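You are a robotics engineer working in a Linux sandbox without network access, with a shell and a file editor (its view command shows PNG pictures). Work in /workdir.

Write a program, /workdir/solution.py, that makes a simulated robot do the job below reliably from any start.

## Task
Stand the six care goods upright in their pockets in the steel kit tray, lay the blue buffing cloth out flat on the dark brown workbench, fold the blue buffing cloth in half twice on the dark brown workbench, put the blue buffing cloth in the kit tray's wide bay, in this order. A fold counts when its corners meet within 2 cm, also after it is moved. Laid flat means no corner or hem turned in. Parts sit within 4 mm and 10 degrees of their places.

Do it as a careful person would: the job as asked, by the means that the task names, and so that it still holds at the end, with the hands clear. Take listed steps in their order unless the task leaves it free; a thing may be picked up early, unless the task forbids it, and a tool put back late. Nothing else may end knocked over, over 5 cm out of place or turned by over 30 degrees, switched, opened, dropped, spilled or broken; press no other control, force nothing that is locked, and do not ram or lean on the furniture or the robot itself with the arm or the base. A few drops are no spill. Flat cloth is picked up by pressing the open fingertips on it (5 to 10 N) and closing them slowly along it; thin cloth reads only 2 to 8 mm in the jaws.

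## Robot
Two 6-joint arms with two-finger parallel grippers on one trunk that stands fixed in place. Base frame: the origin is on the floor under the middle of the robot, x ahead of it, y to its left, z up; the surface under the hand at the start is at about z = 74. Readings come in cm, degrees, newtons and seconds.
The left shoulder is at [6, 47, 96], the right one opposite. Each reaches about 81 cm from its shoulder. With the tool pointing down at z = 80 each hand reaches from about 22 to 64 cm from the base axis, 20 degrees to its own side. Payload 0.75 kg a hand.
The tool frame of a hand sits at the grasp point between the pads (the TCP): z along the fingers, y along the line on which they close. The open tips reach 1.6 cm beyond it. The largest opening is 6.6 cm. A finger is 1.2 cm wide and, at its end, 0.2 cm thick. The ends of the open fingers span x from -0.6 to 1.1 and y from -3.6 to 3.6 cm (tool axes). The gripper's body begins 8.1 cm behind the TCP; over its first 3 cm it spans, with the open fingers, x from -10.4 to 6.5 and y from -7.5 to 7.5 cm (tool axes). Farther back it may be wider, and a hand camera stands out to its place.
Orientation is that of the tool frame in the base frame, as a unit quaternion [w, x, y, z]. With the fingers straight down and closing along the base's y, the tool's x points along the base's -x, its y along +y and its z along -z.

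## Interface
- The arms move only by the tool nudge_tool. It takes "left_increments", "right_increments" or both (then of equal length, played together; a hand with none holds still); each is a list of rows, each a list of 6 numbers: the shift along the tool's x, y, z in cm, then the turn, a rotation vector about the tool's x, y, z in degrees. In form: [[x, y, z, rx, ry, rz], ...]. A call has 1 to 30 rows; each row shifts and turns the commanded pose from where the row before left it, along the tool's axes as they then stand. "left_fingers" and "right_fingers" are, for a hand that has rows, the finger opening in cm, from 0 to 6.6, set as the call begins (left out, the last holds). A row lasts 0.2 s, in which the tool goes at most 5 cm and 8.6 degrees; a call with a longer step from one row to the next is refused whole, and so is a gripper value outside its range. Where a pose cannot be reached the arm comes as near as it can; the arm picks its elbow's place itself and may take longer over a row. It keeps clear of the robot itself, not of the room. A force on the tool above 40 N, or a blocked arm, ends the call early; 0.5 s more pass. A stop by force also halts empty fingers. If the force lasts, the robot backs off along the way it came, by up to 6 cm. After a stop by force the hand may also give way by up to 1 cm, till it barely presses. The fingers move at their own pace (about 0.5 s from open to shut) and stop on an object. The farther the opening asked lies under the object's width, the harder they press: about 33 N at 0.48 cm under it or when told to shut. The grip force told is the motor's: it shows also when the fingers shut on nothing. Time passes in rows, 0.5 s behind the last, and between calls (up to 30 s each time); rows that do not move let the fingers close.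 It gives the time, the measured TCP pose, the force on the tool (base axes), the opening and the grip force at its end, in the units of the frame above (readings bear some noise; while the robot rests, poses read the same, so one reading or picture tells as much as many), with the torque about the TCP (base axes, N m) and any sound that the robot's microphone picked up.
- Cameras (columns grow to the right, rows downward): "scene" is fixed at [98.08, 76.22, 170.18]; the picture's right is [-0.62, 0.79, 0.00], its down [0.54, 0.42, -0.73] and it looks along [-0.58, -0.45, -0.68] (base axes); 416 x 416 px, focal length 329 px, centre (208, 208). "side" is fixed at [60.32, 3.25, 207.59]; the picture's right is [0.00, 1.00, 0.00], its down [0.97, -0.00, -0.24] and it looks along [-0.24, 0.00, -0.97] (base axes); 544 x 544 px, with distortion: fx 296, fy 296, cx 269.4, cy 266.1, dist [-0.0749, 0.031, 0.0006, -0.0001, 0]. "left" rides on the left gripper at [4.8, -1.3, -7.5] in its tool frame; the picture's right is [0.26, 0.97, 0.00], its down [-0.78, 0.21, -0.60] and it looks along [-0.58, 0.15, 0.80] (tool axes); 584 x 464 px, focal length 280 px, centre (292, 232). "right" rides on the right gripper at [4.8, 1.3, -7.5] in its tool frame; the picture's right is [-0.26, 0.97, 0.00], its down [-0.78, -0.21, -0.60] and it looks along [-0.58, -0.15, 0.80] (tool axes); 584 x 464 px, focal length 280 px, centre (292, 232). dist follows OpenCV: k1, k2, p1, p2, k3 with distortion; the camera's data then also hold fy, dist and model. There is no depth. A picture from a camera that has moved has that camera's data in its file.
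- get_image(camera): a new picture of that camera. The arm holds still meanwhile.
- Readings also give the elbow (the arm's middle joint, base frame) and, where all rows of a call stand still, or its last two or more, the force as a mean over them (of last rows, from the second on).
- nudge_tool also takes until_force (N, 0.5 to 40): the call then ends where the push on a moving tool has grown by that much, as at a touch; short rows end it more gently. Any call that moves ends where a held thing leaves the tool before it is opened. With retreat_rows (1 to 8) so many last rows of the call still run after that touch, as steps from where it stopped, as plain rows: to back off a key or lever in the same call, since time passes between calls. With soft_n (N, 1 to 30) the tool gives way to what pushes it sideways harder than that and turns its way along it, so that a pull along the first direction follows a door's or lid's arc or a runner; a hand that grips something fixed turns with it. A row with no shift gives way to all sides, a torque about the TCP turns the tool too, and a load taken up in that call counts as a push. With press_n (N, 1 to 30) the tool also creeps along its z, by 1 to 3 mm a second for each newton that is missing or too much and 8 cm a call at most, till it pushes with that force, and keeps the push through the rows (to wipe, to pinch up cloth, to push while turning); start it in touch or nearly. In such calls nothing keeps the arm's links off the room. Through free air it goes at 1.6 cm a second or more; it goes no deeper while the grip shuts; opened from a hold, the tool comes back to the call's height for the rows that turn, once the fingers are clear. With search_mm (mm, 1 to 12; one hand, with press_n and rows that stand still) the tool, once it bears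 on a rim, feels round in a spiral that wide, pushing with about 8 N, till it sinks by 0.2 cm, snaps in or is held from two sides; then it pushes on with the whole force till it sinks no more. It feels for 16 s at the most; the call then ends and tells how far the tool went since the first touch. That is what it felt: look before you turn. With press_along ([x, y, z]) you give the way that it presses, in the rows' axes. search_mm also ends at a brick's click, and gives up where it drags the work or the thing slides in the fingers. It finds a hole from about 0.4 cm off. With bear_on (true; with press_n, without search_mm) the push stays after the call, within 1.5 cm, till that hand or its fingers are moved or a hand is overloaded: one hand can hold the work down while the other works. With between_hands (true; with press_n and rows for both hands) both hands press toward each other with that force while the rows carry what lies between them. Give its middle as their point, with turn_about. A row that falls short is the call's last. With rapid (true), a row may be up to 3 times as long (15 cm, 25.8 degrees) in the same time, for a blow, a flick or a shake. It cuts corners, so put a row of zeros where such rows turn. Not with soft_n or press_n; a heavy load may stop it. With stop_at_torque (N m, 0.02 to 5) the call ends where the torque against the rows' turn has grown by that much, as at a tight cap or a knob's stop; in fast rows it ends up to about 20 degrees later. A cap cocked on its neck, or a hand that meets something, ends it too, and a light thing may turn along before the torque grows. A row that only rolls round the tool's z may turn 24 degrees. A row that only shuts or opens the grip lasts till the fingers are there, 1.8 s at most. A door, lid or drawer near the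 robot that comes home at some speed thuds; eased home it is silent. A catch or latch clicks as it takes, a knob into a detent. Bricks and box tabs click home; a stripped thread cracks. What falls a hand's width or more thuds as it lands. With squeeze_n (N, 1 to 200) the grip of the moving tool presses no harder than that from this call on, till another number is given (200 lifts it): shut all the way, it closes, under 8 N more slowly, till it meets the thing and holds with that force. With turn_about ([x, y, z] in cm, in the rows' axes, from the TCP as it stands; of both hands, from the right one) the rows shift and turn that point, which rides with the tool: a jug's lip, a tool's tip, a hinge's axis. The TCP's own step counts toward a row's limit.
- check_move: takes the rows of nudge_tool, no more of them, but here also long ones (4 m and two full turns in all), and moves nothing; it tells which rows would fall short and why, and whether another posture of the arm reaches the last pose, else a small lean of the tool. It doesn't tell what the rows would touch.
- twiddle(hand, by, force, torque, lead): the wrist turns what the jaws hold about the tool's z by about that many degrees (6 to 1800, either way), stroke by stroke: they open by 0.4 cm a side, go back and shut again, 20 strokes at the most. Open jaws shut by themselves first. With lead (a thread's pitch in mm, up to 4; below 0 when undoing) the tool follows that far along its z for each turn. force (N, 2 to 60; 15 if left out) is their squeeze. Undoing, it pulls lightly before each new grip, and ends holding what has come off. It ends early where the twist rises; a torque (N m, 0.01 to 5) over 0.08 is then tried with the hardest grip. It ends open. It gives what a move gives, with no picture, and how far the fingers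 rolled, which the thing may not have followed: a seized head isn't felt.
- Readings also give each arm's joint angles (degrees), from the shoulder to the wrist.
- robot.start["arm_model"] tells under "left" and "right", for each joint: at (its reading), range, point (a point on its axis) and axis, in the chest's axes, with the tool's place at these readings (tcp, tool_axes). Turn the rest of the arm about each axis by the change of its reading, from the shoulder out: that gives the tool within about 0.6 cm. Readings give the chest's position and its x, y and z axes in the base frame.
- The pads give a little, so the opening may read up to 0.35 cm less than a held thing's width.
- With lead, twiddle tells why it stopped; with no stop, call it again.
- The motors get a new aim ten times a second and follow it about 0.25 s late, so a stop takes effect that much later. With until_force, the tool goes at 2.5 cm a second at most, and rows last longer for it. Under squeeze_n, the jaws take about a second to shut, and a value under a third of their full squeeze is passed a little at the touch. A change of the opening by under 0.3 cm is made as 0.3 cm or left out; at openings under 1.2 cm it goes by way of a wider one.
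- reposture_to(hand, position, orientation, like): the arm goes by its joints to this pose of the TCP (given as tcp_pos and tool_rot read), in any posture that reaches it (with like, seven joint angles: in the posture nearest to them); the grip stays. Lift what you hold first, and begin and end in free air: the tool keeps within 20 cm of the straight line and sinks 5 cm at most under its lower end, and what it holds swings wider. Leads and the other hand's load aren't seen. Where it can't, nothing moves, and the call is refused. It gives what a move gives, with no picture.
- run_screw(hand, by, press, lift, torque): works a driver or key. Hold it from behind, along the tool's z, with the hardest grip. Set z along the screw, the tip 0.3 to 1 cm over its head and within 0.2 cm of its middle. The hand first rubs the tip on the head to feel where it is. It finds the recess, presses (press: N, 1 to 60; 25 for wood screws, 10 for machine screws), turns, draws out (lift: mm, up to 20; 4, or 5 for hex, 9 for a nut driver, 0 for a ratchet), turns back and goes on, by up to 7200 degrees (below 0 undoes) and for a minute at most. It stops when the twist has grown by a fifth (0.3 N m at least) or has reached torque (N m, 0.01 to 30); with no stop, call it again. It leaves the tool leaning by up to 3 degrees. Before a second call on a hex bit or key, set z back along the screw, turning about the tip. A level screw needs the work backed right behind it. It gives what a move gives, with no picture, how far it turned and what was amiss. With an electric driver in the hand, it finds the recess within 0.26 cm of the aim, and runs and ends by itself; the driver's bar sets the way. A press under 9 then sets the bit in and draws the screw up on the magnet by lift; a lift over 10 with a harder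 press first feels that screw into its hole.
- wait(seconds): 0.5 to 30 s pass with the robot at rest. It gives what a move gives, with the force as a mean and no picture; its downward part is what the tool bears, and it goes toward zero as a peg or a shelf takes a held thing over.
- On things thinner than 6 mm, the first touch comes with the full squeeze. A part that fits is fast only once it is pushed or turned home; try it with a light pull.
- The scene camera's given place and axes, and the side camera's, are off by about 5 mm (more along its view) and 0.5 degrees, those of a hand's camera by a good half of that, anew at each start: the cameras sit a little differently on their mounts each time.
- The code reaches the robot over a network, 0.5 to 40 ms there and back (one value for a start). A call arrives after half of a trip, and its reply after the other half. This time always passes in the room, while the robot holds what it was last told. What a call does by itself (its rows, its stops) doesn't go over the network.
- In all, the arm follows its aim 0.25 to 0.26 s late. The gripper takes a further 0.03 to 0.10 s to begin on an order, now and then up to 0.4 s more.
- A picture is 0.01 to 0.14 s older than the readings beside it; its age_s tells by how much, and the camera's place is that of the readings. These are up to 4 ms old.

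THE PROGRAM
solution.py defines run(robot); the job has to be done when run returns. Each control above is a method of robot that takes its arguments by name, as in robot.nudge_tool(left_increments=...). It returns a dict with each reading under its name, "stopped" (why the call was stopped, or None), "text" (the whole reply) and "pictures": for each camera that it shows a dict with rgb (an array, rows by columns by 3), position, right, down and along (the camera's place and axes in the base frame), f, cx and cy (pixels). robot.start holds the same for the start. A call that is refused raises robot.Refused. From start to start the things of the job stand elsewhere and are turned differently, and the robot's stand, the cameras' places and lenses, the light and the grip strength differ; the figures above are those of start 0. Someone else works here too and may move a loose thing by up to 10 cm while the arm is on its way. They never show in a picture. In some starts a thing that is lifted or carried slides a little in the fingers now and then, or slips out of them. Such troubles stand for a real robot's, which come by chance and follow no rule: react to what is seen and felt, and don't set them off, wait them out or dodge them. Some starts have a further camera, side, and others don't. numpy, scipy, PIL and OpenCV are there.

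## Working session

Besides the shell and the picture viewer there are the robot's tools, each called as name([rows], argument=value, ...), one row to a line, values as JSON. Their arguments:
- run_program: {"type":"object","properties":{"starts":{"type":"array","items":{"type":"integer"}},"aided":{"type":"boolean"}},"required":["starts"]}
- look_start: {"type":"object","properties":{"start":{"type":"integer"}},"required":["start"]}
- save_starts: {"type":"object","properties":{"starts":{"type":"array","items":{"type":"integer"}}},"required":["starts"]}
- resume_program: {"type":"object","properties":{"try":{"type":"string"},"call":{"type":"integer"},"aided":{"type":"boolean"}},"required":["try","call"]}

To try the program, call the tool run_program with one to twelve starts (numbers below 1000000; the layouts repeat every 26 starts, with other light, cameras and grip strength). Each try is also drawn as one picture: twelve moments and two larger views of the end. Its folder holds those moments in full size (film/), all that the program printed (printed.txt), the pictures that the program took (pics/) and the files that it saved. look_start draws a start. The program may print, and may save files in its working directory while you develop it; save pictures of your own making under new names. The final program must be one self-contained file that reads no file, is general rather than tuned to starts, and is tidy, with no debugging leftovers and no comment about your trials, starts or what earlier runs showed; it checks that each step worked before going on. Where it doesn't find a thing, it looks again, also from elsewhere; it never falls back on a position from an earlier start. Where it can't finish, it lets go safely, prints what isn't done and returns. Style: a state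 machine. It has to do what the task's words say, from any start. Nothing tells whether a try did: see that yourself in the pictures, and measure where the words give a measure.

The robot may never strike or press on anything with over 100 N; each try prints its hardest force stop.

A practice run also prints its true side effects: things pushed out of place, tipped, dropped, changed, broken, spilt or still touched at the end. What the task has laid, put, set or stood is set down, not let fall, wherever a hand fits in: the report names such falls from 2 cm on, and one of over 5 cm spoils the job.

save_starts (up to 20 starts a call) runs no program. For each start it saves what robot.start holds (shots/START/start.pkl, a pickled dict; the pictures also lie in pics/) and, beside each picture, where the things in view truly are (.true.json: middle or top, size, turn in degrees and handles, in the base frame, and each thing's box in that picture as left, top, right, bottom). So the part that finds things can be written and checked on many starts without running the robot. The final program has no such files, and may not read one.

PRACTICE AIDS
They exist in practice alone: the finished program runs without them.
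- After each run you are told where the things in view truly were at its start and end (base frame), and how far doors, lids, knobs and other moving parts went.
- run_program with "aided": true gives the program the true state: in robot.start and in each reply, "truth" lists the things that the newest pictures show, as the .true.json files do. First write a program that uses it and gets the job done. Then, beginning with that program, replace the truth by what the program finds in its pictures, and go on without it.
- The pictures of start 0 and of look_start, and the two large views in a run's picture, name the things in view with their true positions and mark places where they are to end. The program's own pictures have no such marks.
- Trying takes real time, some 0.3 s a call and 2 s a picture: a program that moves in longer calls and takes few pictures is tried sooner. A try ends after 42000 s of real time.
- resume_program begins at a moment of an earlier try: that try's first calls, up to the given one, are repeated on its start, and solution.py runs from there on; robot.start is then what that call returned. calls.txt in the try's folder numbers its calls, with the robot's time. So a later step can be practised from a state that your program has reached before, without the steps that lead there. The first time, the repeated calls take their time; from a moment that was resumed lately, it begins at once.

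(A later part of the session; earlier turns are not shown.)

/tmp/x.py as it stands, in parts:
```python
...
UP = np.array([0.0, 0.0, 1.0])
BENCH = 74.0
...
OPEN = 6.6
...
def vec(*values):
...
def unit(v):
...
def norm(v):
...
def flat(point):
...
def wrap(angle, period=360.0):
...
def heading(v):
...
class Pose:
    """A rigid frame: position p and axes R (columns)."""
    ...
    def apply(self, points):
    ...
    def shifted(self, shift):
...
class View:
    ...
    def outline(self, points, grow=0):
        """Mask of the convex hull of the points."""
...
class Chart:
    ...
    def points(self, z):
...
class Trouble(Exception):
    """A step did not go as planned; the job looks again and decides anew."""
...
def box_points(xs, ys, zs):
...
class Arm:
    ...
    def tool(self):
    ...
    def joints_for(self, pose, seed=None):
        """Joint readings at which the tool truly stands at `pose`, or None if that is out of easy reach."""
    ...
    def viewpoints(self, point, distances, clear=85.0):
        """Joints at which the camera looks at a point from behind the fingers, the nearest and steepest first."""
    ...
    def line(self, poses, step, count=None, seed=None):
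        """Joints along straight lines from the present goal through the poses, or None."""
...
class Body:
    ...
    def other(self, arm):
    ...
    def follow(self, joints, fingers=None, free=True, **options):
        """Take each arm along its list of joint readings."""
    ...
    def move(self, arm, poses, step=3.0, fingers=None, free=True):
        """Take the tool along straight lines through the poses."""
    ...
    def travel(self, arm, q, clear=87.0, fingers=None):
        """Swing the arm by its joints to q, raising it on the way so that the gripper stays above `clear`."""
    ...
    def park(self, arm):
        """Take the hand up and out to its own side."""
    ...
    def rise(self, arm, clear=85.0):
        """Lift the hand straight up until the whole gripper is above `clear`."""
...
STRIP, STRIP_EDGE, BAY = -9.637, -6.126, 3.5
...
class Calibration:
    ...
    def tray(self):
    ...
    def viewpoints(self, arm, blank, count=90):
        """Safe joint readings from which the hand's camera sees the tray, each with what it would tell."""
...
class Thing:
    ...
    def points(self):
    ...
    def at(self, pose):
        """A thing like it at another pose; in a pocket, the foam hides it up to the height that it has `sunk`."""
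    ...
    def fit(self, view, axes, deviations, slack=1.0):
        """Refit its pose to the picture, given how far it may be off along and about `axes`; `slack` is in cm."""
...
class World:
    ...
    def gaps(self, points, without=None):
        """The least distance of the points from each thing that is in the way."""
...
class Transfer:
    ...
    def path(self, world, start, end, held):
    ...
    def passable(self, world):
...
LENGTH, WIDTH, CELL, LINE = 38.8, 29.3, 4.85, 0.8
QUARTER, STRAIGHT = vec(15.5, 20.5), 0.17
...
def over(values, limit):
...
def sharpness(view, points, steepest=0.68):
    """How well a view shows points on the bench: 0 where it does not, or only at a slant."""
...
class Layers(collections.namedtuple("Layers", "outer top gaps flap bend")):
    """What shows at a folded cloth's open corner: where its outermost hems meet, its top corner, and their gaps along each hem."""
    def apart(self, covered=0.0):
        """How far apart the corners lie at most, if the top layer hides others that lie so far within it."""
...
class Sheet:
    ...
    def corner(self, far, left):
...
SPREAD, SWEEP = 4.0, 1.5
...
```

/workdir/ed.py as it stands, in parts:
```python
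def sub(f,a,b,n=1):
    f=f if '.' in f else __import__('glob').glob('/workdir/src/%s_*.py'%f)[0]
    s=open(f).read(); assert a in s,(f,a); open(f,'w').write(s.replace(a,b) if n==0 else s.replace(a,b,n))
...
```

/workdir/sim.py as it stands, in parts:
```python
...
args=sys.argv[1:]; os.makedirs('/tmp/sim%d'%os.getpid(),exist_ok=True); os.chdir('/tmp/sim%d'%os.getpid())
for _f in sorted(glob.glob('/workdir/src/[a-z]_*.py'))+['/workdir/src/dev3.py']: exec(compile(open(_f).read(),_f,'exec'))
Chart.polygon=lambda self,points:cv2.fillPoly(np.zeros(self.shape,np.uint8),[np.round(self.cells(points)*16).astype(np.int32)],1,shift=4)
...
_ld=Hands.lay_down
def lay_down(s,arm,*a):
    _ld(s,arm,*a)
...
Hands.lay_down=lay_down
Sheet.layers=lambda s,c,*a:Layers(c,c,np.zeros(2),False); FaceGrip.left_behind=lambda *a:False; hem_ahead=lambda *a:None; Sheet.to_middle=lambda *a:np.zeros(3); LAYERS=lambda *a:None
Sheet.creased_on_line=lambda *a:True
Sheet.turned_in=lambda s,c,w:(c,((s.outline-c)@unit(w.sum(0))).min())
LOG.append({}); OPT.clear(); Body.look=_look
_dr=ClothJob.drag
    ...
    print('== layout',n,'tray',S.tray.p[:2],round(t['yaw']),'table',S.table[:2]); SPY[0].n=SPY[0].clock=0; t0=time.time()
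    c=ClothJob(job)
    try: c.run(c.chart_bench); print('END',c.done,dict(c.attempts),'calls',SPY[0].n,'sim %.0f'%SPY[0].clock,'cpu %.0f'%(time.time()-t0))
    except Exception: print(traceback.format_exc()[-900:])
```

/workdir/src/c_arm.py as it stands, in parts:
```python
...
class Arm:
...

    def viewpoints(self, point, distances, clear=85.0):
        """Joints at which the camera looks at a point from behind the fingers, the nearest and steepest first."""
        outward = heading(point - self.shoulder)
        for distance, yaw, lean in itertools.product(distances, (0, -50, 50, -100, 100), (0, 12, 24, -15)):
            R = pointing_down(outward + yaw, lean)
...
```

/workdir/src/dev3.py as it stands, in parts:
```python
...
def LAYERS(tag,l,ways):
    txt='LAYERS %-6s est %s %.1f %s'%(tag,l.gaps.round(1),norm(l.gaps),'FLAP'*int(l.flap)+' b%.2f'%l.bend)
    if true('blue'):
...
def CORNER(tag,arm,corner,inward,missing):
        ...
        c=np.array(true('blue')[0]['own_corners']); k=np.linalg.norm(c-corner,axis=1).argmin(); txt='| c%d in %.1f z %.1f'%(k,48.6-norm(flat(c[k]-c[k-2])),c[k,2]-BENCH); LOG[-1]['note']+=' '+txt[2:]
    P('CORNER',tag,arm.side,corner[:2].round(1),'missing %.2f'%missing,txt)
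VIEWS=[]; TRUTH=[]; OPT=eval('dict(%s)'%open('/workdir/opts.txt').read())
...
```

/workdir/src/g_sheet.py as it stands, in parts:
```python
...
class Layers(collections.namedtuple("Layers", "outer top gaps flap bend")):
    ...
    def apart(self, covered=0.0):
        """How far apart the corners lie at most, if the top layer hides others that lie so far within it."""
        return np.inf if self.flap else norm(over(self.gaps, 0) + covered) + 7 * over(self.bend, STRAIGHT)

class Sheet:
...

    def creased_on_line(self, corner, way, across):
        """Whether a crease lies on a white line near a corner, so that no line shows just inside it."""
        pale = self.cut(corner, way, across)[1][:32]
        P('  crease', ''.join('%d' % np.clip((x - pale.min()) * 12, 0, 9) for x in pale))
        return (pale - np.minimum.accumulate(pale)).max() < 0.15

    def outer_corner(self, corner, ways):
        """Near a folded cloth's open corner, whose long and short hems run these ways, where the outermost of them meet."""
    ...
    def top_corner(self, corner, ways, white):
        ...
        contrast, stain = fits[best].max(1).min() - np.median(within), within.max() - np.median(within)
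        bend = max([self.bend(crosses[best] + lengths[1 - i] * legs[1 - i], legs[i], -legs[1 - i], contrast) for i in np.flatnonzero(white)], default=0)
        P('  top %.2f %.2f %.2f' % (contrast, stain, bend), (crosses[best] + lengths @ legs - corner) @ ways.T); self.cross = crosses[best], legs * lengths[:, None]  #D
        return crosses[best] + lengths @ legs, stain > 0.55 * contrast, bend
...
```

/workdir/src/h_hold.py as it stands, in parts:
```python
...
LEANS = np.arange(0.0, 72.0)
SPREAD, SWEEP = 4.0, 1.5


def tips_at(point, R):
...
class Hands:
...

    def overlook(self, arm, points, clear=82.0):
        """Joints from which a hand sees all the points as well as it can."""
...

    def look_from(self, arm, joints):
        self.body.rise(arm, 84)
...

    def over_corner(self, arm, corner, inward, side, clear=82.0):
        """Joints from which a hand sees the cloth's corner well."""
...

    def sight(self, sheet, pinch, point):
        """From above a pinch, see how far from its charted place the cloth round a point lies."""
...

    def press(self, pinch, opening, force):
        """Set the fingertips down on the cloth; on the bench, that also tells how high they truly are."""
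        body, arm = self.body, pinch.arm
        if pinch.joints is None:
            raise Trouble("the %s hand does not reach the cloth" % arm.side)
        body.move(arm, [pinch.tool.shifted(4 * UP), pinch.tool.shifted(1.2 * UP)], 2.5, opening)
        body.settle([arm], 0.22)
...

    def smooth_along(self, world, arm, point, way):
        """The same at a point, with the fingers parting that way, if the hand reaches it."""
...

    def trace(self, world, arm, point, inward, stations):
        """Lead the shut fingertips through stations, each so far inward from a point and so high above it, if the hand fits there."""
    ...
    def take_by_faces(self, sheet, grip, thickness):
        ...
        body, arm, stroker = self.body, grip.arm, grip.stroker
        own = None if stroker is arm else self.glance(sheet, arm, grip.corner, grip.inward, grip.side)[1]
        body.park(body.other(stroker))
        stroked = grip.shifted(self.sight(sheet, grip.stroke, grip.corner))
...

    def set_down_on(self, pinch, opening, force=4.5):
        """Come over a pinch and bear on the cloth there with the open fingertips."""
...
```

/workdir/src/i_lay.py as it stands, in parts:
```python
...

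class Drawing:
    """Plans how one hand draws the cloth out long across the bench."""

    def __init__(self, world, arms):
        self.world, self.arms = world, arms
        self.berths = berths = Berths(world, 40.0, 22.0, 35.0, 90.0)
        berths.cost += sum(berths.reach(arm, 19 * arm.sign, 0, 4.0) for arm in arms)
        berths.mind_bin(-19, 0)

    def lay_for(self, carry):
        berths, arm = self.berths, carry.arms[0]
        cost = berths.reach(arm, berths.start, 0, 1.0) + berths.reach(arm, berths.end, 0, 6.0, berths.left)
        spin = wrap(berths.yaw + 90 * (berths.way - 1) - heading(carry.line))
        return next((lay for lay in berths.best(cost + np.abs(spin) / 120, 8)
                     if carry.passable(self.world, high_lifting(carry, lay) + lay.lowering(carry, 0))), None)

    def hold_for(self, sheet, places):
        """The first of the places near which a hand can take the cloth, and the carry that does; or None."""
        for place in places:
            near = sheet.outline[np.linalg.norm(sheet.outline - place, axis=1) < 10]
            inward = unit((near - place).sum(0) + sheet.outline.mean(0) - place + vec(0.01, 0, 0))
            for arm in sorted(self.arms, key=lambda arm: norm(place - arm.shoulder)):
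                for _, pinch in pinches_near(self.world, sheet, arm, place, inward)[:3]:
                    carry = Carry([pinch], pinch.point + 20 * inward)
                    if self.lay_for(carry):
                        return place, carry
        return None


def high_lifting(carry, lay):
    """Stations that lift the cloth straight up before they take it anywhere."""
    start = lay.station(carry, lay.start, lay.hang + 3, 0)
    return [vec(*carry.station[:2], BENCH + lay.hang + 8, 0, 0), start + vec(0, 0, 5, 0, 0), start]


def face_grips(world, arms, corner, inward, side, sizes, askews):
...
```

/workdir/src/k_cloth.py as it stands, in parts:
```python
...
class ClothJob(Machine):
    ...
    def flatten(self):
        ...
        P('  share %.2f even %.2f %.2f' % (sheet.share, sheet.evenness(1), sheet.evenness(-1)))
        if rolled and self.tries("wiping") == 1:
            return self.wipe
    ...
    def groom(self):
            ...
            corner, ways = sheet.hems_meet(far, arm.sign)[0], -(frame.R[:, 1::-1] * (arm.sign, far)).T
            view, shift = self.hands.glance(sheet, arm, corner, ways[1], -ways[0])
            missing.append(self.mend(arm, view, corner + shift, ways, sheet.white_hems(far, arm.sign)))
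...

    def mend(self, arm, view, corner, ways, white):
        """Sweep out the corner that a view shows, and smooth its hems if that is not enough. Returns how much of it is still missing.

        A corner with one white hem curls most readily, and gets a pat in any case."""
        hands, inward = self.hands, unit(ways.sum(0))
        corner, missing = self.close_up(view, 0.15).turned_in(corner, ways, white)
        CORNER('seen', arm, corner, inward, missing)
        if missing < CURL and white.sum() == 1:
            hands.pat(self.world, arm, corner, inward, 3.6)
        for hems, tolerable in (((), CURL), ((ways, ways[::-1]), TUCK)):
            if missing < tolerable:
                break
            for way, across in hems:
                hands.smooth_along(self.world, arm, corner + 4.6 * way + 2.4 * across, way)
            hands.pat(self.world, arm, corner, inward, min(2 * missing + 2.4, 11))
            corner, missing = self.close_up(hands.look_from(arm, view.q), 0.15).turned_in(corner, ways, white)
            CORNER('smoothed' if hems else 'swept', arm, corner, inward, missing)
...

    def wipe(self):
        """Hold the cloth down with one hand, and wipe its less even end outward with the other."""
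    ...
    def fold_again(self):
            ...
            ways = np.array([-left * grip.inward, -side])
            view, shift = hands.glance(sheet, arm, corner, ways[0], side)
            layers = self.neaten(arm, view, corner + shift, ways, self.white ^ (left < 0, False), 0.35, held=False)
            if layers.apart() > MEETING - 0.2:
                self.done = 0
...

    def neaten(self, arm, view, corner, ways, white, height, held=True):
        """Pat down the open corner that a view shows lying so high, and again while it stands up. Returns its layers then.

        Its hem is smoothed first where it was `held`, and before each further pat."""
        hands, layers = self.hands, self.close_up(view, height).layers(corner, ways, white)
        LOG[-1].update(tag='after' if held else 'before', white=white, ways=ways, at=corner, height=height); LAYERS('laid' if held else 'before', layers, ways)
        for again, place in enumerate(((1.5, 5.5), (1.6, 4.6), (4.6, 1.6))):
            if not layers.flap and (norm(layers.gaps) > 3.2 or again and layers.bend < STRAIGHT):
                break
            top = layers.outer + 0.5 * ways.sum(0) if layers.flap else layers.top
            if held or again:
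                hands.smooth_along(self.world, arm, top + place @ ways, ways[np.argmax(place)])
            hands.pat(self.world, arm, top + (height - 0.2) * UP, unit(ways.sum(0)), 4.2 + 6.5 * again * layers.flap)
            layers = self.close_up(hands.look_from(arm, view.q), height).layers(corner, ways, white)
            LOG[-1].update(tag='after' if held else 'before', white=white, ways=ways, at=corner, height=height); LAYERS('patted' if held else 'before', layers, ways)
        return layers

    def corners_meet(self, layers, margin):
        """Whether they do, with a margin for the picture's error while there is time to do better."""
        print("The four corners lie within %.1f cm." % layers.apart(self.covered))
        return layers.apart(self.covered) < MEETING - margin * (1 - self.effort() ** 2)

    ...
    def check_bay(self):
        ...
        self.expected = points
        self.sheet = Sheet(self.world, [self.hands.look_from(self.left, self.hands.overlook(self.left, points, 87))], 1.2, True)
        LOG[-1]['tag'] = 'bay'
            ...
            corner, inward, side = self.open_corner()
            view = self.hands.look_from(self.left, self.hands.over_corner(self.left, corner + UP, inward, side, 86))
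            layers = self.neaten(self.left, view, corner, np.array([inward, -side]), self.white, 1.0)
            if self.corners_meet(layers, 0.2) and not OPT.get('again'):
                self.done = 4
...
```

```bash
cd /workdir && cat > /tmp/e1.py <<'E'
import sys; sys.path.insert(0,'/workdir')
from ed import *
# bend
sub('g',"""        bend = max([self.bend(crosses[best] + lengths[1 - i] * legs[1 - i], legs[i], -legs[1 - i], contrast) for i in np.flatnonzero(white)], default=0)
""","""        hem, plain = np.argsort(~white)
        bend = self.bend(crosses[best] + lengths[plain] * legs[plain], legs[hem], -legs[plain], contrast) if white.sum() == 1 else 0.0
""")
between('g',"    def creased_on_line","    def outer_corner",'''    def creased_on_line(self, corner, way, across):
        """Whether a strip has its full width at a corner of its crease, and that lies on a white line, so that none shows just inside it."""
        (steps, pale), (back, _) = self.cut(corner, way, across), self.cut(corner + WIDTH / 2 * way, -way, across)
        P('  crease', ''.join('%d' % np.clip((x - pale.min()) * 12, 0, 9) for x in pale[:32]), 'narrow %.1f' % (steps[0] + back[0]))
        return steps[0] + back[0] < 0.75 and (pale - np.minimum.accumulate(pale))[:32].max() < 0.15

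''')
sub('g',"7 * over(self.bend, STRAIGHT)","4 * over(self.bend, STRAIGHT)")
# drawing
between('i',"class Drawing:","def high_lifting",'''class Drawing:
    """Plans how one hand draws the cloth out across the bench, to its full length or failing that to half of it."""

    def __init__(self, world, arms):
        self.world, self.arms = world, arms
        self.choices = [Berths(world, length, 22.0, length - 5, 90.0) for length in (40.0, 20.0)]
        for berths in self.choices:
            berths.cost += sum(berths.reach(arm, (berths.depth / 2 - 1) * arm.sign, 0, 4.0) for arm in arms)
            berths.mind_bin(1 - berths.depth / 2, 0)

    def lay_among(self, berths, carry):
        arm = carry.arms[0]
        cost = berths.reach(arm, berths.start, 0, 1.0) + berths.reach(arm, berths.end, 0, 6.0, berths.left)
        cost += 10 * over(np.linalg.norm(berths.at(berths.start, 0) - arm.shoulder[:2], axis=1), 67)
        spin = wrap(berths.yaw + 90 * (berths.way - 1) - heading(carry.line))
        lays = (lay._replace(hang=35.0) for lay in berths.best(cost + np.abs(spin) / 120, 8))
        return next((lay for lay in lays if carry.passable(self.world, high_lifting(carry, lay) + lay.lowering(carry, 0))), None)

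    def lay_for(self, carry):
        return next(filter(None, (self.lay_among(berths, carry) for berths in self.choices)), None)

    def hold_for(self, sheet, places):
        """The first of the places near which a hand can take the cloth, and the carry that does; or None."""
        for berths, place in itertools.product(self.choices, places):
            near = sheet.outline[np.linalg.norm(sheet.outline - place, axis=1) < 10]
            inward = unit((near - place).sum(0) + sheet.outline.mean(0) - place + vec(0.01, 0, 0))
            for arm in sorted(self.arms, key=lambda arm: norm(place - arm.shoulder)):
                for _, pinch in pinches_near(self.world, sheet, arm, place, inward)[:3]:
                    carry = Carry([pinch], pinch.point + 20 * inward)
                    if self.lay_among(berths, carry):
                        return place, carry
        return None


''')
# views
sub('c',"def viewpoints(self, point, distances, clear=85.0):","def viewpoints(self, point, distances, clear=85.0, yaws=(0, -50, 50, -100, 100)):")
sub('c',"itertools.product(distances, (0, -50, 50, -100, 100), (0, 12, 24, -15))","itertools.product(distances, yaws, (0, 12, 24, -15))")
between('h',"    def overlook(","    def look_from",'''    def overlook(self, arm, points, eye=UP, clear=86.0, yaws=range(-100, 101, 50)):
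        """Joints from which a hand sees all the points well, and their middle as nearly as it can from the direction `eye`."""
        middle = points.mean(0)
        options = [q for aim in middle + box_points((-4, 0, 4), (-4, 0, 4), (0,))[::2] for q in arm.viewpoints(aim, (22, 27, 33, 40), clear, yaws)]
        if not options:
            raise Trouble("the %s hand cannot see the cloth" % arm.side)
        merit = lambda view: np.log(sharpness(view, points) + 1e-4).mean() - 4 * norm(flat(eye)) * norm(unit(view.pose.p - middle) - unit(eye))
        return max(options, key=lambda q: merit(self.outlook(arm, q)))

''')
between('h',"    def over_corner(","    def sight(",'''    def beside_corner(self, arm, corner, ways):
        """Joints from which a hand sees a corner whose hems run these ways from outside, so that it shows if it stands up."""
        return self.overlook(arm, corner + CORNER_PATCH @ ways, UP - 0.42 * ways.sum(0), yaws=range(-160, 161, 40))

    def glance(self, sheet, arm, corner, ways):
        """Look at the cloth's corner. Returns the view and how far from its charted place it shows it."""
        self.body.park(self.body.other(arm))
        return self.look_for(sheet, arm, self.beside_corner(arm, corner, ways), corner, 6.0)

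''')
sub('h',"SPREAD, SWEEP = 4.0, 1.5\n","SPREAD, SWEEP = 4.0, 1.5\nCORNER_PATCH = box_points(*[np.arange(-2.5, 9, 1.4)] * 2, (0,))[:, :2]\n")
sub('h',"""        own = None if stroker is arm else self.glance(sheet, arm, grip.corner, grip.inward, grip.side)[1]
""","""        own, patch = None, grip.corner + CORNER_PATCH @ np.array([grip.inward, -grip.side])
        if stroker is not arm:
            body.park(stroker)
            own = self.look_for(sheet, arm, self.overlook(arm, patch, clear=82), grip.corner, 6.0)[1]
""")
sub('k',"self.hands.glance(sheet, arm, corner, ways[1], -ways[0])","self.hands.glance(sheet, arm, corner, ways)")
sub('k',"hands.glance(sheet, arm, corner, ways[0], side)","hands.glance(sheet, arm, corner, ways)")
sub('k',"self.hands.overlook(self.left, points, 87)","self.hands.overlook(self.left, points, clear=87)")
sub('k',"""            view = self.hands.look_from(self.left, self.hands.over_corner(self.left, corner + UP, inward, side, 86))
            layers = self.neaten(self.left, view, corner, np.array([inward, -side]), self.white, 1.0)
""","""            ways = np.array([inward, -side])
            view = self.hands.look_from(self.left, self.hands.beside_corner(self.left, corner + UP, ways))
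            layers = self.neaten(self.left, view, corner, ways, self.white, 1.0)
""")
E
python3 /tmp/e1.py && cat > /tmp/t2.py <<'E'
exec(open('sh.py').read())
import time
for d in ('218_start320','218_start321','218_start315'):
    job=job_of(sorted(glob.glob('runs/%s/ck_*.pkz'%d),key=os.path.getmtime)[-1]); H=job.hands
    log=pickle.load(open(f'runs/{d}/log.pkl','rb'))['log']; seen=[]
    for e in log:
        if 'ways' in e: c,ways=e['at'],e['ways']
        else: continue
        if any(norm(c-p)<5 and s==e['side'] for p,s in seen): continue
        seen.append((c,e['side'])); arm=getattr(job,e['side']); t=time.time(); q=H.beside_corner(arm,c,ways); v=H.outlook(arm,q); r=v.pose.p-c; o=e['pose'][0]-c
        print(d[-3:],e['side'],e['tag'],c[:2].round(),'old',(-ways@o/o[2]).round(2),'new',(-ways@r/r[2]).round(2),'d %.0f'%norm(r),'shown %.2f'%(sharpness(v,c+CORNER_PATCH@ways)>0).mean(),'q5 %.0f'%q[5],'%.1fs'%(time.time()-t))
E
python3 /tmp/t2.py; cat > /tmp/t.py <<'E'
exec(open('sh.py').read())
d='218_start321'; job=job_of('runs/218_start321/ck_445.pkz'); s=next(sheets(d,lambda n,t:n>=487)); w=job.world; L=job.left
D=Drawing(w,job.arms); mid=s.outline.mean(0); print(s.n,mid,w.tray.p)
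f=D.hold_for(s,s.true_corners()+[mid]); print(f and (f[0],D.lay_for(f[1])[1:],D.lay_for(f[1]).frame.p))
E
python3 /tmp/t.py
```

```text
320 right before [33. -8.] old [-0.25 -0.05] new [0.15 0.15] d 26 shown 1.00 q5 85 0.5s
320 right before [ 33. -48.] old [-0.22 -0.25] new [0.1  0.11] d 25 shown 1.00 q5 -90 0.6s
320 right before [39. -3.] old [-0.05 -0.25] new [0.18 0.12] d 26 shown 1.00 q5 160 0.4s
320 right before [ 44. -42.] old [-0.21 -0.25] new [0.34 0.22] d 25 shown 1.00 q5 -168 0.6s
321 right before [33. -8.] old [-0.22 -0.06] new [0.14 0.15] d 26 shown 1.00 q5 84 0.5s
321 right before [ 33. -48.] old [-0.23 -0.23] new [0.09 0.11] d 25 shown 1.00 q5 -91 0.6s
321 left after [49. 34.] old [-0.06 -0.23] new [0.29 0.2 ] d 24 shown 1.00 q5 -167 0.5s
315 right before [40. -2.] old [-0.23 -0.2 ] new [0.17 0.12] d 26 shown 0.99 q5 160 0.4s
315 right before [ 45. -41.] old [-0.04 -0.19] new [0.33 0.22] d 24 shown 1.00 q5 -168 0.6s
488 [38.03 27.75 74.  ] [38.05 30.33  0.  ]
(array([28.11, 19.89, 74.  ]), (np.int64(1), np.float64(-14.1), np.float64(8.4), 35.0, np.float64(2.076662700129828)), array([40.,  2., 74.]))
```

```bash
cd /workdir && cat > /tmp/e2.py <<'E'
import sys; sys.path.insert(0,'/workdir')
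from ed import *
sub('h',"- 4 * norm(flat(eye))","- 8 * norm(flat(eye))")
sub('h','''    def press(self, pinch, opening, force):
        """Set the fingertips down on the cloth; on the bench, that also tells how high they truly are."""
''','''    def press(self, pinch, opening, force, approach=(4 * UP, 1.2 * UP)):
        """Set the fingertips down on the cloth; on the bench, that also tells how high they truly are."""
''')
sub('h',"body.move(arm, [pinch.tool.shifted(4 * UP), pinch.tool.shifted(1.2 * UP)], 2.5, opening)","body.move(arm, [pinch.tool.shifted(shift) for shift in approach], 2.5, opening)")
between('h',"    def smooth_along(","    def trace(",'''    def astride(self, world, arm, point, way):
        """A pinch at the point with the fingers parting that way, or None if the hand does not reach or fit."""
        pinches = [Pinch(world, arm, point, heading(way) + facing) for facing in (90, -90)]
        pinches = [pinch for pinch in pinches if pinch.joints is not None and world.gaps(pinch.tool.apply(snug_cloud(OPEN)))[1:].min() > -0.1]
        P('  astride', [pinch.lean for pinch in pinches])
        return min(pinches, key=lambda pinch: abs(pinch.joints[5]), default=None)

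    def smooth_along(self, world, arm, point, way):
        pinch = self.astride(world, arm, point, way)
        if pinch:
            self.smooth(pinch, 3.6)

    def crimp(self, world, arm, corner, inward):
        """Take the upward curl out of a corner by bending it the other way: gather it into a low arch, and part the fingers again."""
        body, pinch = self.body, self.astride(world, arm, corner + 2.75 * inward, inward)
        approach = (2 * inward + 4 * UP, 2 * inward + UP, 0.8 * UP)
        if pinch and arm.line([pinch.tool.shifted(shift) for shift in approach], 2.5, seed=pinch.joints):
            self.come_over(pinch, SPREAD)
            self.press(pinch, SPREAD, 4.5, approach)
            V['crimp'] = np.random.default_rng().choice([0.8, 1.3]); P('  crimp', V['crimp'])  #D
            for opening in (SPREAD - V.get('crimp', 1.1), SPREAD + 0.4):
                with contextlib.suppress(Slip):
                    body.follow({arm: [arm.goal] * 2}, opening, free=False, squeeze_n=200)
            body.move(arm, [pinch.tool.shifted(4 * UP)], 1.5, free=False)

''')
between('h',"    def set_down_on(","    def lay_down(",'''    def come_over(self, pinch, opening):
        self.body.rise(pinch.arm, 82)
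        above = (pinch.arm.joints_for(pinch.tool.shifted(height * UP), pinch.joints) for height in (10, 7, 5, 4))
        self.body.travel(pinch.arm, next((q for q in above if q is not None), None), 84, opening)

    def set_down_on(self, pinch, opening, force=4.5):
        """Come over a pinch and bear on the cloth there with the open fingertips."""
        self.come_over(pinch, opening)
        self.press(pinch, opening, force)

''')
between('k',"    def mend(","    def wipe(",'''    def mend(self, arm, view, corner, ways, white):
        """Sweep out and crimp the corner that a view shows, if it is turned in or stands up. Returns how much of it is then missing.

        A corner with one white hem curls most readily, and is crimped in any case."""
        hands, inward = self.hands, unit(ways.sum(0))
        corner, missing = self.close_up(view, 0.15).turned_in(corner, ways, white)
        CORNER('seen', arm, corner, inward, missing)
        if missing >= CURL:
            hands.pat(self.world, arm, corner, inward, min(2 * missing + 2.4, 11))
        if missing >= CURL or white.sum() == 1:
            hands.crimp(self.world, arm, corner, inward)
            corner, missing = self.close_up(hands.look_from(arm, view.q), 0.15).turned_in(corner, ways, white)
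            CORNER('crimped', arm, corner, inward, missing)
        return missing

''')
sub('k','''if rolled and self.tries("wiping") == 1:''','''if rolled and sheet.share > 0.88 and self.tries("wiping") == 1:''')
sub('k',"if layers.apart() > MEETING - 0.2:","if layers.apart() > MEETING - 0.4:")
between('k',"    def neaten(","    def corners_meet(",'''    def neaten(self, arm, view, corner, ways, white, height, held=True):
        """Pat down the open corner that a view shows lying so high, and try harder while it stands up. Returns its layers then.

        Its hem is smoothed first where it was `held`."""
        hands, layers, inward = self.hands, self.close_up(view, height).layers(corner, ways, white), unit(ways.sum(0))
        LOG[-1].update(tag='after' if held else 'before', white=white, ways=ways, at=corner, height=height); LAYERS('laid' if held else 'before', layers, ways)
        for again in range(3):
            if not layers.flap and (norm(layers.gaps) > 3.2 or (again or not held) and layers.bend < STRAIGHT):
                break
            top = layers.outer + 0.5 * ways.sum(0) if layers.flap else layers.top
            if again == 2 or held and not again:
                hands.smooth_along(self.world, arm, top + (1.5, 5.5 - 0.45 * again) @ ways, ways[1])
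            if again == 1 and not layers.flap:
                hands.crimp(self.world, arm, top, inward)
            else:
                hands.pat(self.world, arm, top + (height - 0.2) * UP, inward, 4.2 + 6.5 * again * layers.flap)
            layers = self.close_up(hands.look_from(arm, view.q), height).layers(corner, ways, white)
            LOG[-1].update(tag='after' if held else 'before', white=white, ways=ways, at=corner, height=height); LAYERS('patted' if held else 'before', layers, ways)
        return layers

''')
sub('k',"self.corners_meet(layers, 0.2)","self.corners_meet(layers, 0.5)")
sub('src/dev3.py',"""'FLAP'*int(l.flap)+' b%.2f'%l.bend)""","""'FLAP'*int(l.flap)+' b%.2f'%l.bend); r=LOG[-1]['pose'][0]-l.outer; txt+=' w%d%d sl %s'%(*LOG[-1]['white'],(-ways@r/r[2]).round(1))""")
sub('src/dev3.py',"""'missing %.2f'%missing,txt)""","""'missing %.2f'%missing,txt,'sl %.1f'%((corner-LOG[-1]['pose'][0])@inward/(LOG[-1]['pose'][0][2]-BENCH)))""")
sub('sim.py',"Layers(c,c,np.zeros(2),False)","Layers(c,c,np.zeros(2),False,float(os.environ.get('B',0)))")
sub('sim.py',"Sheet.turned_in=lambda s,c,w:","Sheet.evenness=lambda s,l:0.9; CORNER=lambda *a:None\nSheet.turned_in=lambda s,c,w,white:")
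sub('sim.py',"OPT.clear();","OPT.clear(); OPT['again']=int(os.environ.get('A',0));")
E
python3 /tmp/e2.py && python3 /tmp/t2.py; rm -f stop.flag; (time A=1 B=0.2 W=1 timeout 250 python3 -u sim.py 9 -v | grep -v "offset\|pressed\|aside\|pinched\|  pat\|shape\|views" | cut -c1-150 | tail -90); nproc
```

```text
320 right before [33. -8.] old [-0.25 -0.05] new [0.27 0.34] d 27 shown 1.00 q5 85 0.5s
320 right before [ 33. -48.] old [-0.22 -0.25] new [0.33 0.31] d 30 shown 0.98 q5 -67 0.6s
320 right before [39. -3.] old [-0.05 -0.25] new [0.18 0.12] d 26 shown 1.00 q5 160 0.5s
320 right before [ 44. -42.] old [-0.21 -0.25] new [0.28 0.32] d 27 shown 0.99 q5 -163 0.6s
321 right before [33. -8.] old [-0.22 -0.06] new [0.26 0.34] d 27 shown 1.00 q5 84 0.5s
321 right before [ 33. -48.] old [-0.23 -0.23] new [0.33 0.31] d 30 shown 0.98 q5 -67 0.6s
321 left after [49. 34.] old [-0.06 -0.23] new [0.29 0.2 ] d 24 shown 1.00 q5 -167 0.6s
315 right before [40. -2.] old [-0.23 -0.2 ] new [0.17 0.12] d 26 shown 0.99 q5 160 0.4s
315 right before [ 45. -41.] old [-0.04 -0.19] new [0.28 0.32] d 27 shown 1.00 q5 -164 0.6s
  iron [True, True]
STATE inspect 3
STATE decide 4
VERDICT flatten
STATE flatten 4
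  share 0.61 even 0.90 0.90
STATE spread 4
SPREAD area 0.61 [(2.3, array([33., -3.]), array([ 56., -34.])), (2.3, array([ 33., -17.]), array([56., 14.]))]
 plan [33.   -3.22] [ 56.14 -33.6 ] [(array([36.75, -4.97]), 240, 19.0), (array([ 52.89, -29.85]), 60, 0.0)] lay [41.5 -5.5] 0 -1 hang 26.0 cost 2.3 h
  iron [True, True]
STATE inspect 4
STATE decide 5
VERDICT flatten
STATE flatten 5
  share 1.00 even 0.90 0.90
STATE groom 5
  astride [10.0, 0.0]
  crimp 0.8
  astride [7.0, 5.0]
  crimp 0.8
  astride [0.0, 10.0]
  crimp 0.8
STATE inspect 8
STATE decide 8
VERDICT flatten
STATE flatten 8
  share 1.00 even 0.90 0.90
STATE turn_over 8
 plan [56.17 13.8 ] [ 56.2  -24.57] [(array([55.17, 10.3 ]), 0, 15.0), (array([ 55.2 , -21.07]), 0, 10.0)] lay [41.5 -5.5] 0 -1 hang 26.0 cost 2.3 ove
STATE inspect 9
STATE decide 10
VERDICT flatten
STATE flatten 10
  share 1.02 even 0.90 0.90
STATE groom 10
  astride [10.0, 0.0]
  crimp 1.3
  astride [7.0, 5.0]
  crimp 1.3
STATE inspect 12
STATE decide 13
VERDICT fold_once
STATE fold_once 13
  way -1 roll 35
FOLD1 [(array([41.5, 12. ]), -90, 0.0), (array([ 41.5, -22.8]), 90, 0.0)] lay [ 37.  -26.5] 0 1 cost 10.1
  centre [0. 0.]
  centre [0. 0.]
  why {'room right rags': 18}
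STATE inspect 14
STATE decide 14
VERDICT fold_again
STATE fold_again 14
  astride [0.0, 0.0]
  crimp 0.8
  astride [0.0, 0.0]
  astride [0.0, 0.0]
  crimp 1.3
  astride [0.0, 0.0]
  touch [-1.4 -0.8] [-0.5 -0.7 -0.1]
  slid [ 0.45 -1.05] [-0.5 -0.7 -0.1]
  in [ 1.55 -0.2 ]
  rest None
  astride [0.0, 0.0]
  astride [0.0, 0.0]
  crimp 0.8
  astride [0.0, 0.0]
FOLD2 covered [0. 0.] gaps [0. 0.]
The four corners lie within 0.1 cm.
STATE inspect 18
STATE decide 18
VERDICT stow
STATE stow 18
  way -1 roll 35
STOW [29.6 -7. ] 90 0 left 17.0 chi 1.0
  touch [-1.4 -0.8] [ 1.6 -0.9  0. ]
  slid [ 1.15 -1.05] [ 1.6 -0.9  0. ]
  in [ 2.25 -0.2 ]
  opening 0.37
STATE check_bay 18
BAY beyond [-2.33 -2.8 ]
  astride [0.0, 0.0]
  astride [-5]
  crimp 0.8
  astride [0.0, 0.0]
The four corners lie within 0.1 cm.
STATE inspect 20
STATE decide 20
VERDICT pull
STATE pull 20
END 0 {'laying': 6, ('grooming', 4): 1, ('grooming', 5): 1, ('first fold', 5): 1, ('second fold', 5): 1, ('stow', 5): 1} calls 407 sim 738 cpu 20
2
real	0m20.899s
user	0m21.209s
sys	0m0.185s
```

```bash
cd /workdir && python3 - <<'E'
from ed import *
sub('sim.py',"    c=ClothJob(job)\n","""    c=ClothJob(job)
    if os.environ.get('P'):
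        c.chart_bench(); S.cloth=rect(S.tray@Pose((BAY,0,BENCH),np.eye(3)),WIDTH/2,LENGTH/2); paint(); c.expected=S.cloth; c.inspect()
        for sg in (1,-1):
            c.open_side,c.open_end=sg*S.tray.R[:,0],S.tray.R[:,1]
            try: c.pull(); print('   lay',S.lay.frame.p[:2],S.lay.end)
            except Trouble as t: print('FAIL',t)
        continue
""")
E
(P=1 timeout 200 python3 -u sim.py $(seq 0 12) > /tmp/a.txt 2>&1 &  P=1 timeout 200 python3 -u sim.py $(seq 13 25) > /tmp/b.txt 2>&1; wait); cat /tmp/a.txt /tmp/b.txt | tr '\n' ' ' | sed 's/== /\n/g; s/  */ /g' | cut -c1-210
```

```text
layout 0 tray [37.7 28.3] -89 table [ 60. -30.5] PULL [47.78 17.6 ] left -65 lay [55. 6.5] -18.4 PULL [47.5 32.2] left 21 FAIL the cloth does not lie as it was seen 
layout 1 tray [37.1 32. ] -91 table [ 60. -30.5] PULL [46.8 21.03] left -248 lay [55. 9.5] -18.4 PULL [46.8 21.03] left -248 FAIL the cloth does not lie as it was seen 
layout 2 tray [40. 24.1] -180 table [ 60. -30.5] PULL [29.08 14.4 ] left -91 lay [59.5 5. ] -18.4 PULL [44. 14.41] left -23 FAIL the cloth does not lie as it was seen 
layout 3 tray [41.6 50.3] 177 table [ 60. -10.5] PULL [30.01 41.2 ] left -4 lay [38.5 14. ] 18.4 PULL [30.01 41.2 ] left -4 FAIL the cloth does not lie as it was seen 
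layout 4 tray [36.5 26.9] 171 table [ 55. -35.5] PULL [24. 19.01] left -100 lay [53.5 5. ] -18.4 PULL [39. 16.89] left 263 FAIL the cloth does not lie as it was seen 
layout 5 tray [43.8 53. ] -93 table [ 65. -10.5] PULL [53.8 56.14] left 243 lay [50.5 12.5] 18.4 PULL [53.8 56.14] left 243 FAIL the cloth does not lie as it was seen 
layout 6 tray [32.5 26. ] -88 table [ 55. -35.5] PULL [42.8 15.64] left -87 lay [58. 11.] -18.4 PULL [42.2 30.19] left 23 FAIL the cloth does not lie as it was seen 
layout 7 tray [35. 27.9] -92 table [ 55. -35.5] PULL [44.6 16.84] left -23 lay [53.5 5. ] -18.4 PULL [44.95 31.25] left 221 FAIL the cloth does not lie as it was seen 
layout 8 tray [37.6 47.5] -89 table [ 60. -10.5] PULL [27.88 36.6 ] left -1 lay [52. 15.5] -18.4 PULL [27.62 51.02] left -86 FAIL the cloth does not lie as it was seen 
layout 9 tray [37.7 30.6] -90 table [ 60. -20.5] PULL [47.53 19.8 ] left -66 lay [55. 8.] -18.4 PULL [47.6 34.33] left 224 FAIL the cloth does not lie as it was seen 
layout 10 tray [33.7 24.3] -86 table [ 55. -35.5] PULL [44.4 14.22] left -63 lay [59.5 14. ] -18.4 PULL [43.25 28.75] left 26 FAIL the cloth does not lie as it was seen 
layout 11 tray [35.2 26.6] 89 table [ 55. -35.5] PULL [25.53 37.53] left 0 lay [61. 14.] -18.4 PULL [25.29 23.11] left -3 FAIL the cloth does not lie as it was seen 
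layout 12 tray [42.7 53.8] 178 table [ 60. -10.5] PULL [31.45 44.4 ] left -3 lay [40. 15.5] 18.4 PULL [46.4 44.04] left -69 FAIL the cloth does not lie as it was seen 
layout 13 tray [32.7 28.5] -92 table [ 55. -35.5] PULL [42.13 17.4 ] left 270 lay [58. 11.] -18.4 PULL [42.8 31.88] left 221 FAIL the cloth does not lie as it was seen 
layout 14 tray [35.7 24.8] 74 table [ 55. -35.5] PULL [29.2 37.59] left -14 lay [58. 9.5] -18.4 PULL [25.44 23.6 ] left -15 FAIL the cloth does not lie as it was seen 
layout 15 tray [37.5 45.7] -100 table [ 60. -10.5] PULL [25.89 36.8 ] left -11 lay [49. 12.5] -18.4 PULL [28.56 51.16] left -99 FAIL the cloth does not lie as it was seen 
layout 16 tray [34.8 27.7] -94 table [ 55. -35.5] PULL [45. 30.79] left 219 lay [58. 12.5] 18.4 PULL [45. 30.79] left 219 FAIL the cloth does not lie as it was seen 
layout 17 tray [36.3 13.6] 91 table [ 55. -35.5] PULL [45.96 24.44] left 21 lay [ 32.5 -11.5] 8.4 PULL [46.15 10. ] left -65 FAIL the cloth does not lie as it was seen 
layout 18 tray [40.3 40.8] -86 table [ 60. -10.5] PULL [31.32 29.48] left 3 lay [55. 9.5] -18.4 PULL [30.21 43.81] left -84 FAIL the cloth does not lie as it was seen 
layout 19 tray [40.2 51.8] -93 table [ 60. -10.5] PULL [50.2 55.17] left 244 lay [43. 12.5] 18.4 PULL [50.2 55.17] left 244 FAIL the cloth does not lie as it was seen 
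layout 20 tray [38. 33.4] -90 table [ 60. -30.5] PULL [48. 22.61] left 135 lay [56.5 11. ] -18.4 PULL [48. 22.61] left 135 FAIL the cloth does not lie as it was seen 
layout 21 tray [37.5 46.2] -92 table [ 60. -10.5] PULL [27.21 35.8 ] left -4 lay [50.5 14. ] -18.4 PULL [27.94 50.4 ] left -91 FAIL the cloth does not lie as it was seen 
layout 22 tray [32.8 28.1] -94 table [ 55. -35.5] PULL [42.87 31.13] left 220 lay [56.5 11. ] 18.4 PULL [42.87 31.13] left 220 FAIL the cloth does not lie as it was seen 
layout 23 tray [39.5 43.4] -89 table [ 60. -10.5] PULL [29.88 32.4 ] left -1 lay [53.5 11. ] -18.4 PULL [29.62 46.82] left -86 FAIL the cloth does not lie as it was seen 
layout 24 tray [32.7 21.2] 94 table [ 50. -40.5] PULL [22.01 31.21] left 6 lay [56.5 8. ] -18.4 PULL [23.12 16.88] left 3 FAIL the cloth does not lie as it was seen 
layout 25 tray [34.7 22.7] 7 table [ 55. -35.5] PULL [44.29 33.51] left -61 lay [59.5 11. ] 18.4 PULL [29.69 31.69] left 7 FAIL the cloth does not lie as it was seen 
```

```bash
cd /workdir && python3 strip.py /tmp/s.py && ./mk.sh src/[a-k]_*.py src/dev3.py && rm -f stop.flag && echo "goods='auto',gate=0,again=1,once=0,until=$(( $(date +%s) + 4400 ))" > opts.txt && cat opts.txt && rm -rf bak/src_219 && cp -r src bak/src_219; df -h /workdir | tail -1; free -m | head -2
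```

```text
3775 lines; longest 158 ; over 140: 23
goods='auto',gate=0,again=1,once=0,until=1799045875
/dev/vda        252G   12G   70G  15% /
               total        used        free      shared  buff/cache   available
Mem:            3984         404        3364          13         479        3579
```

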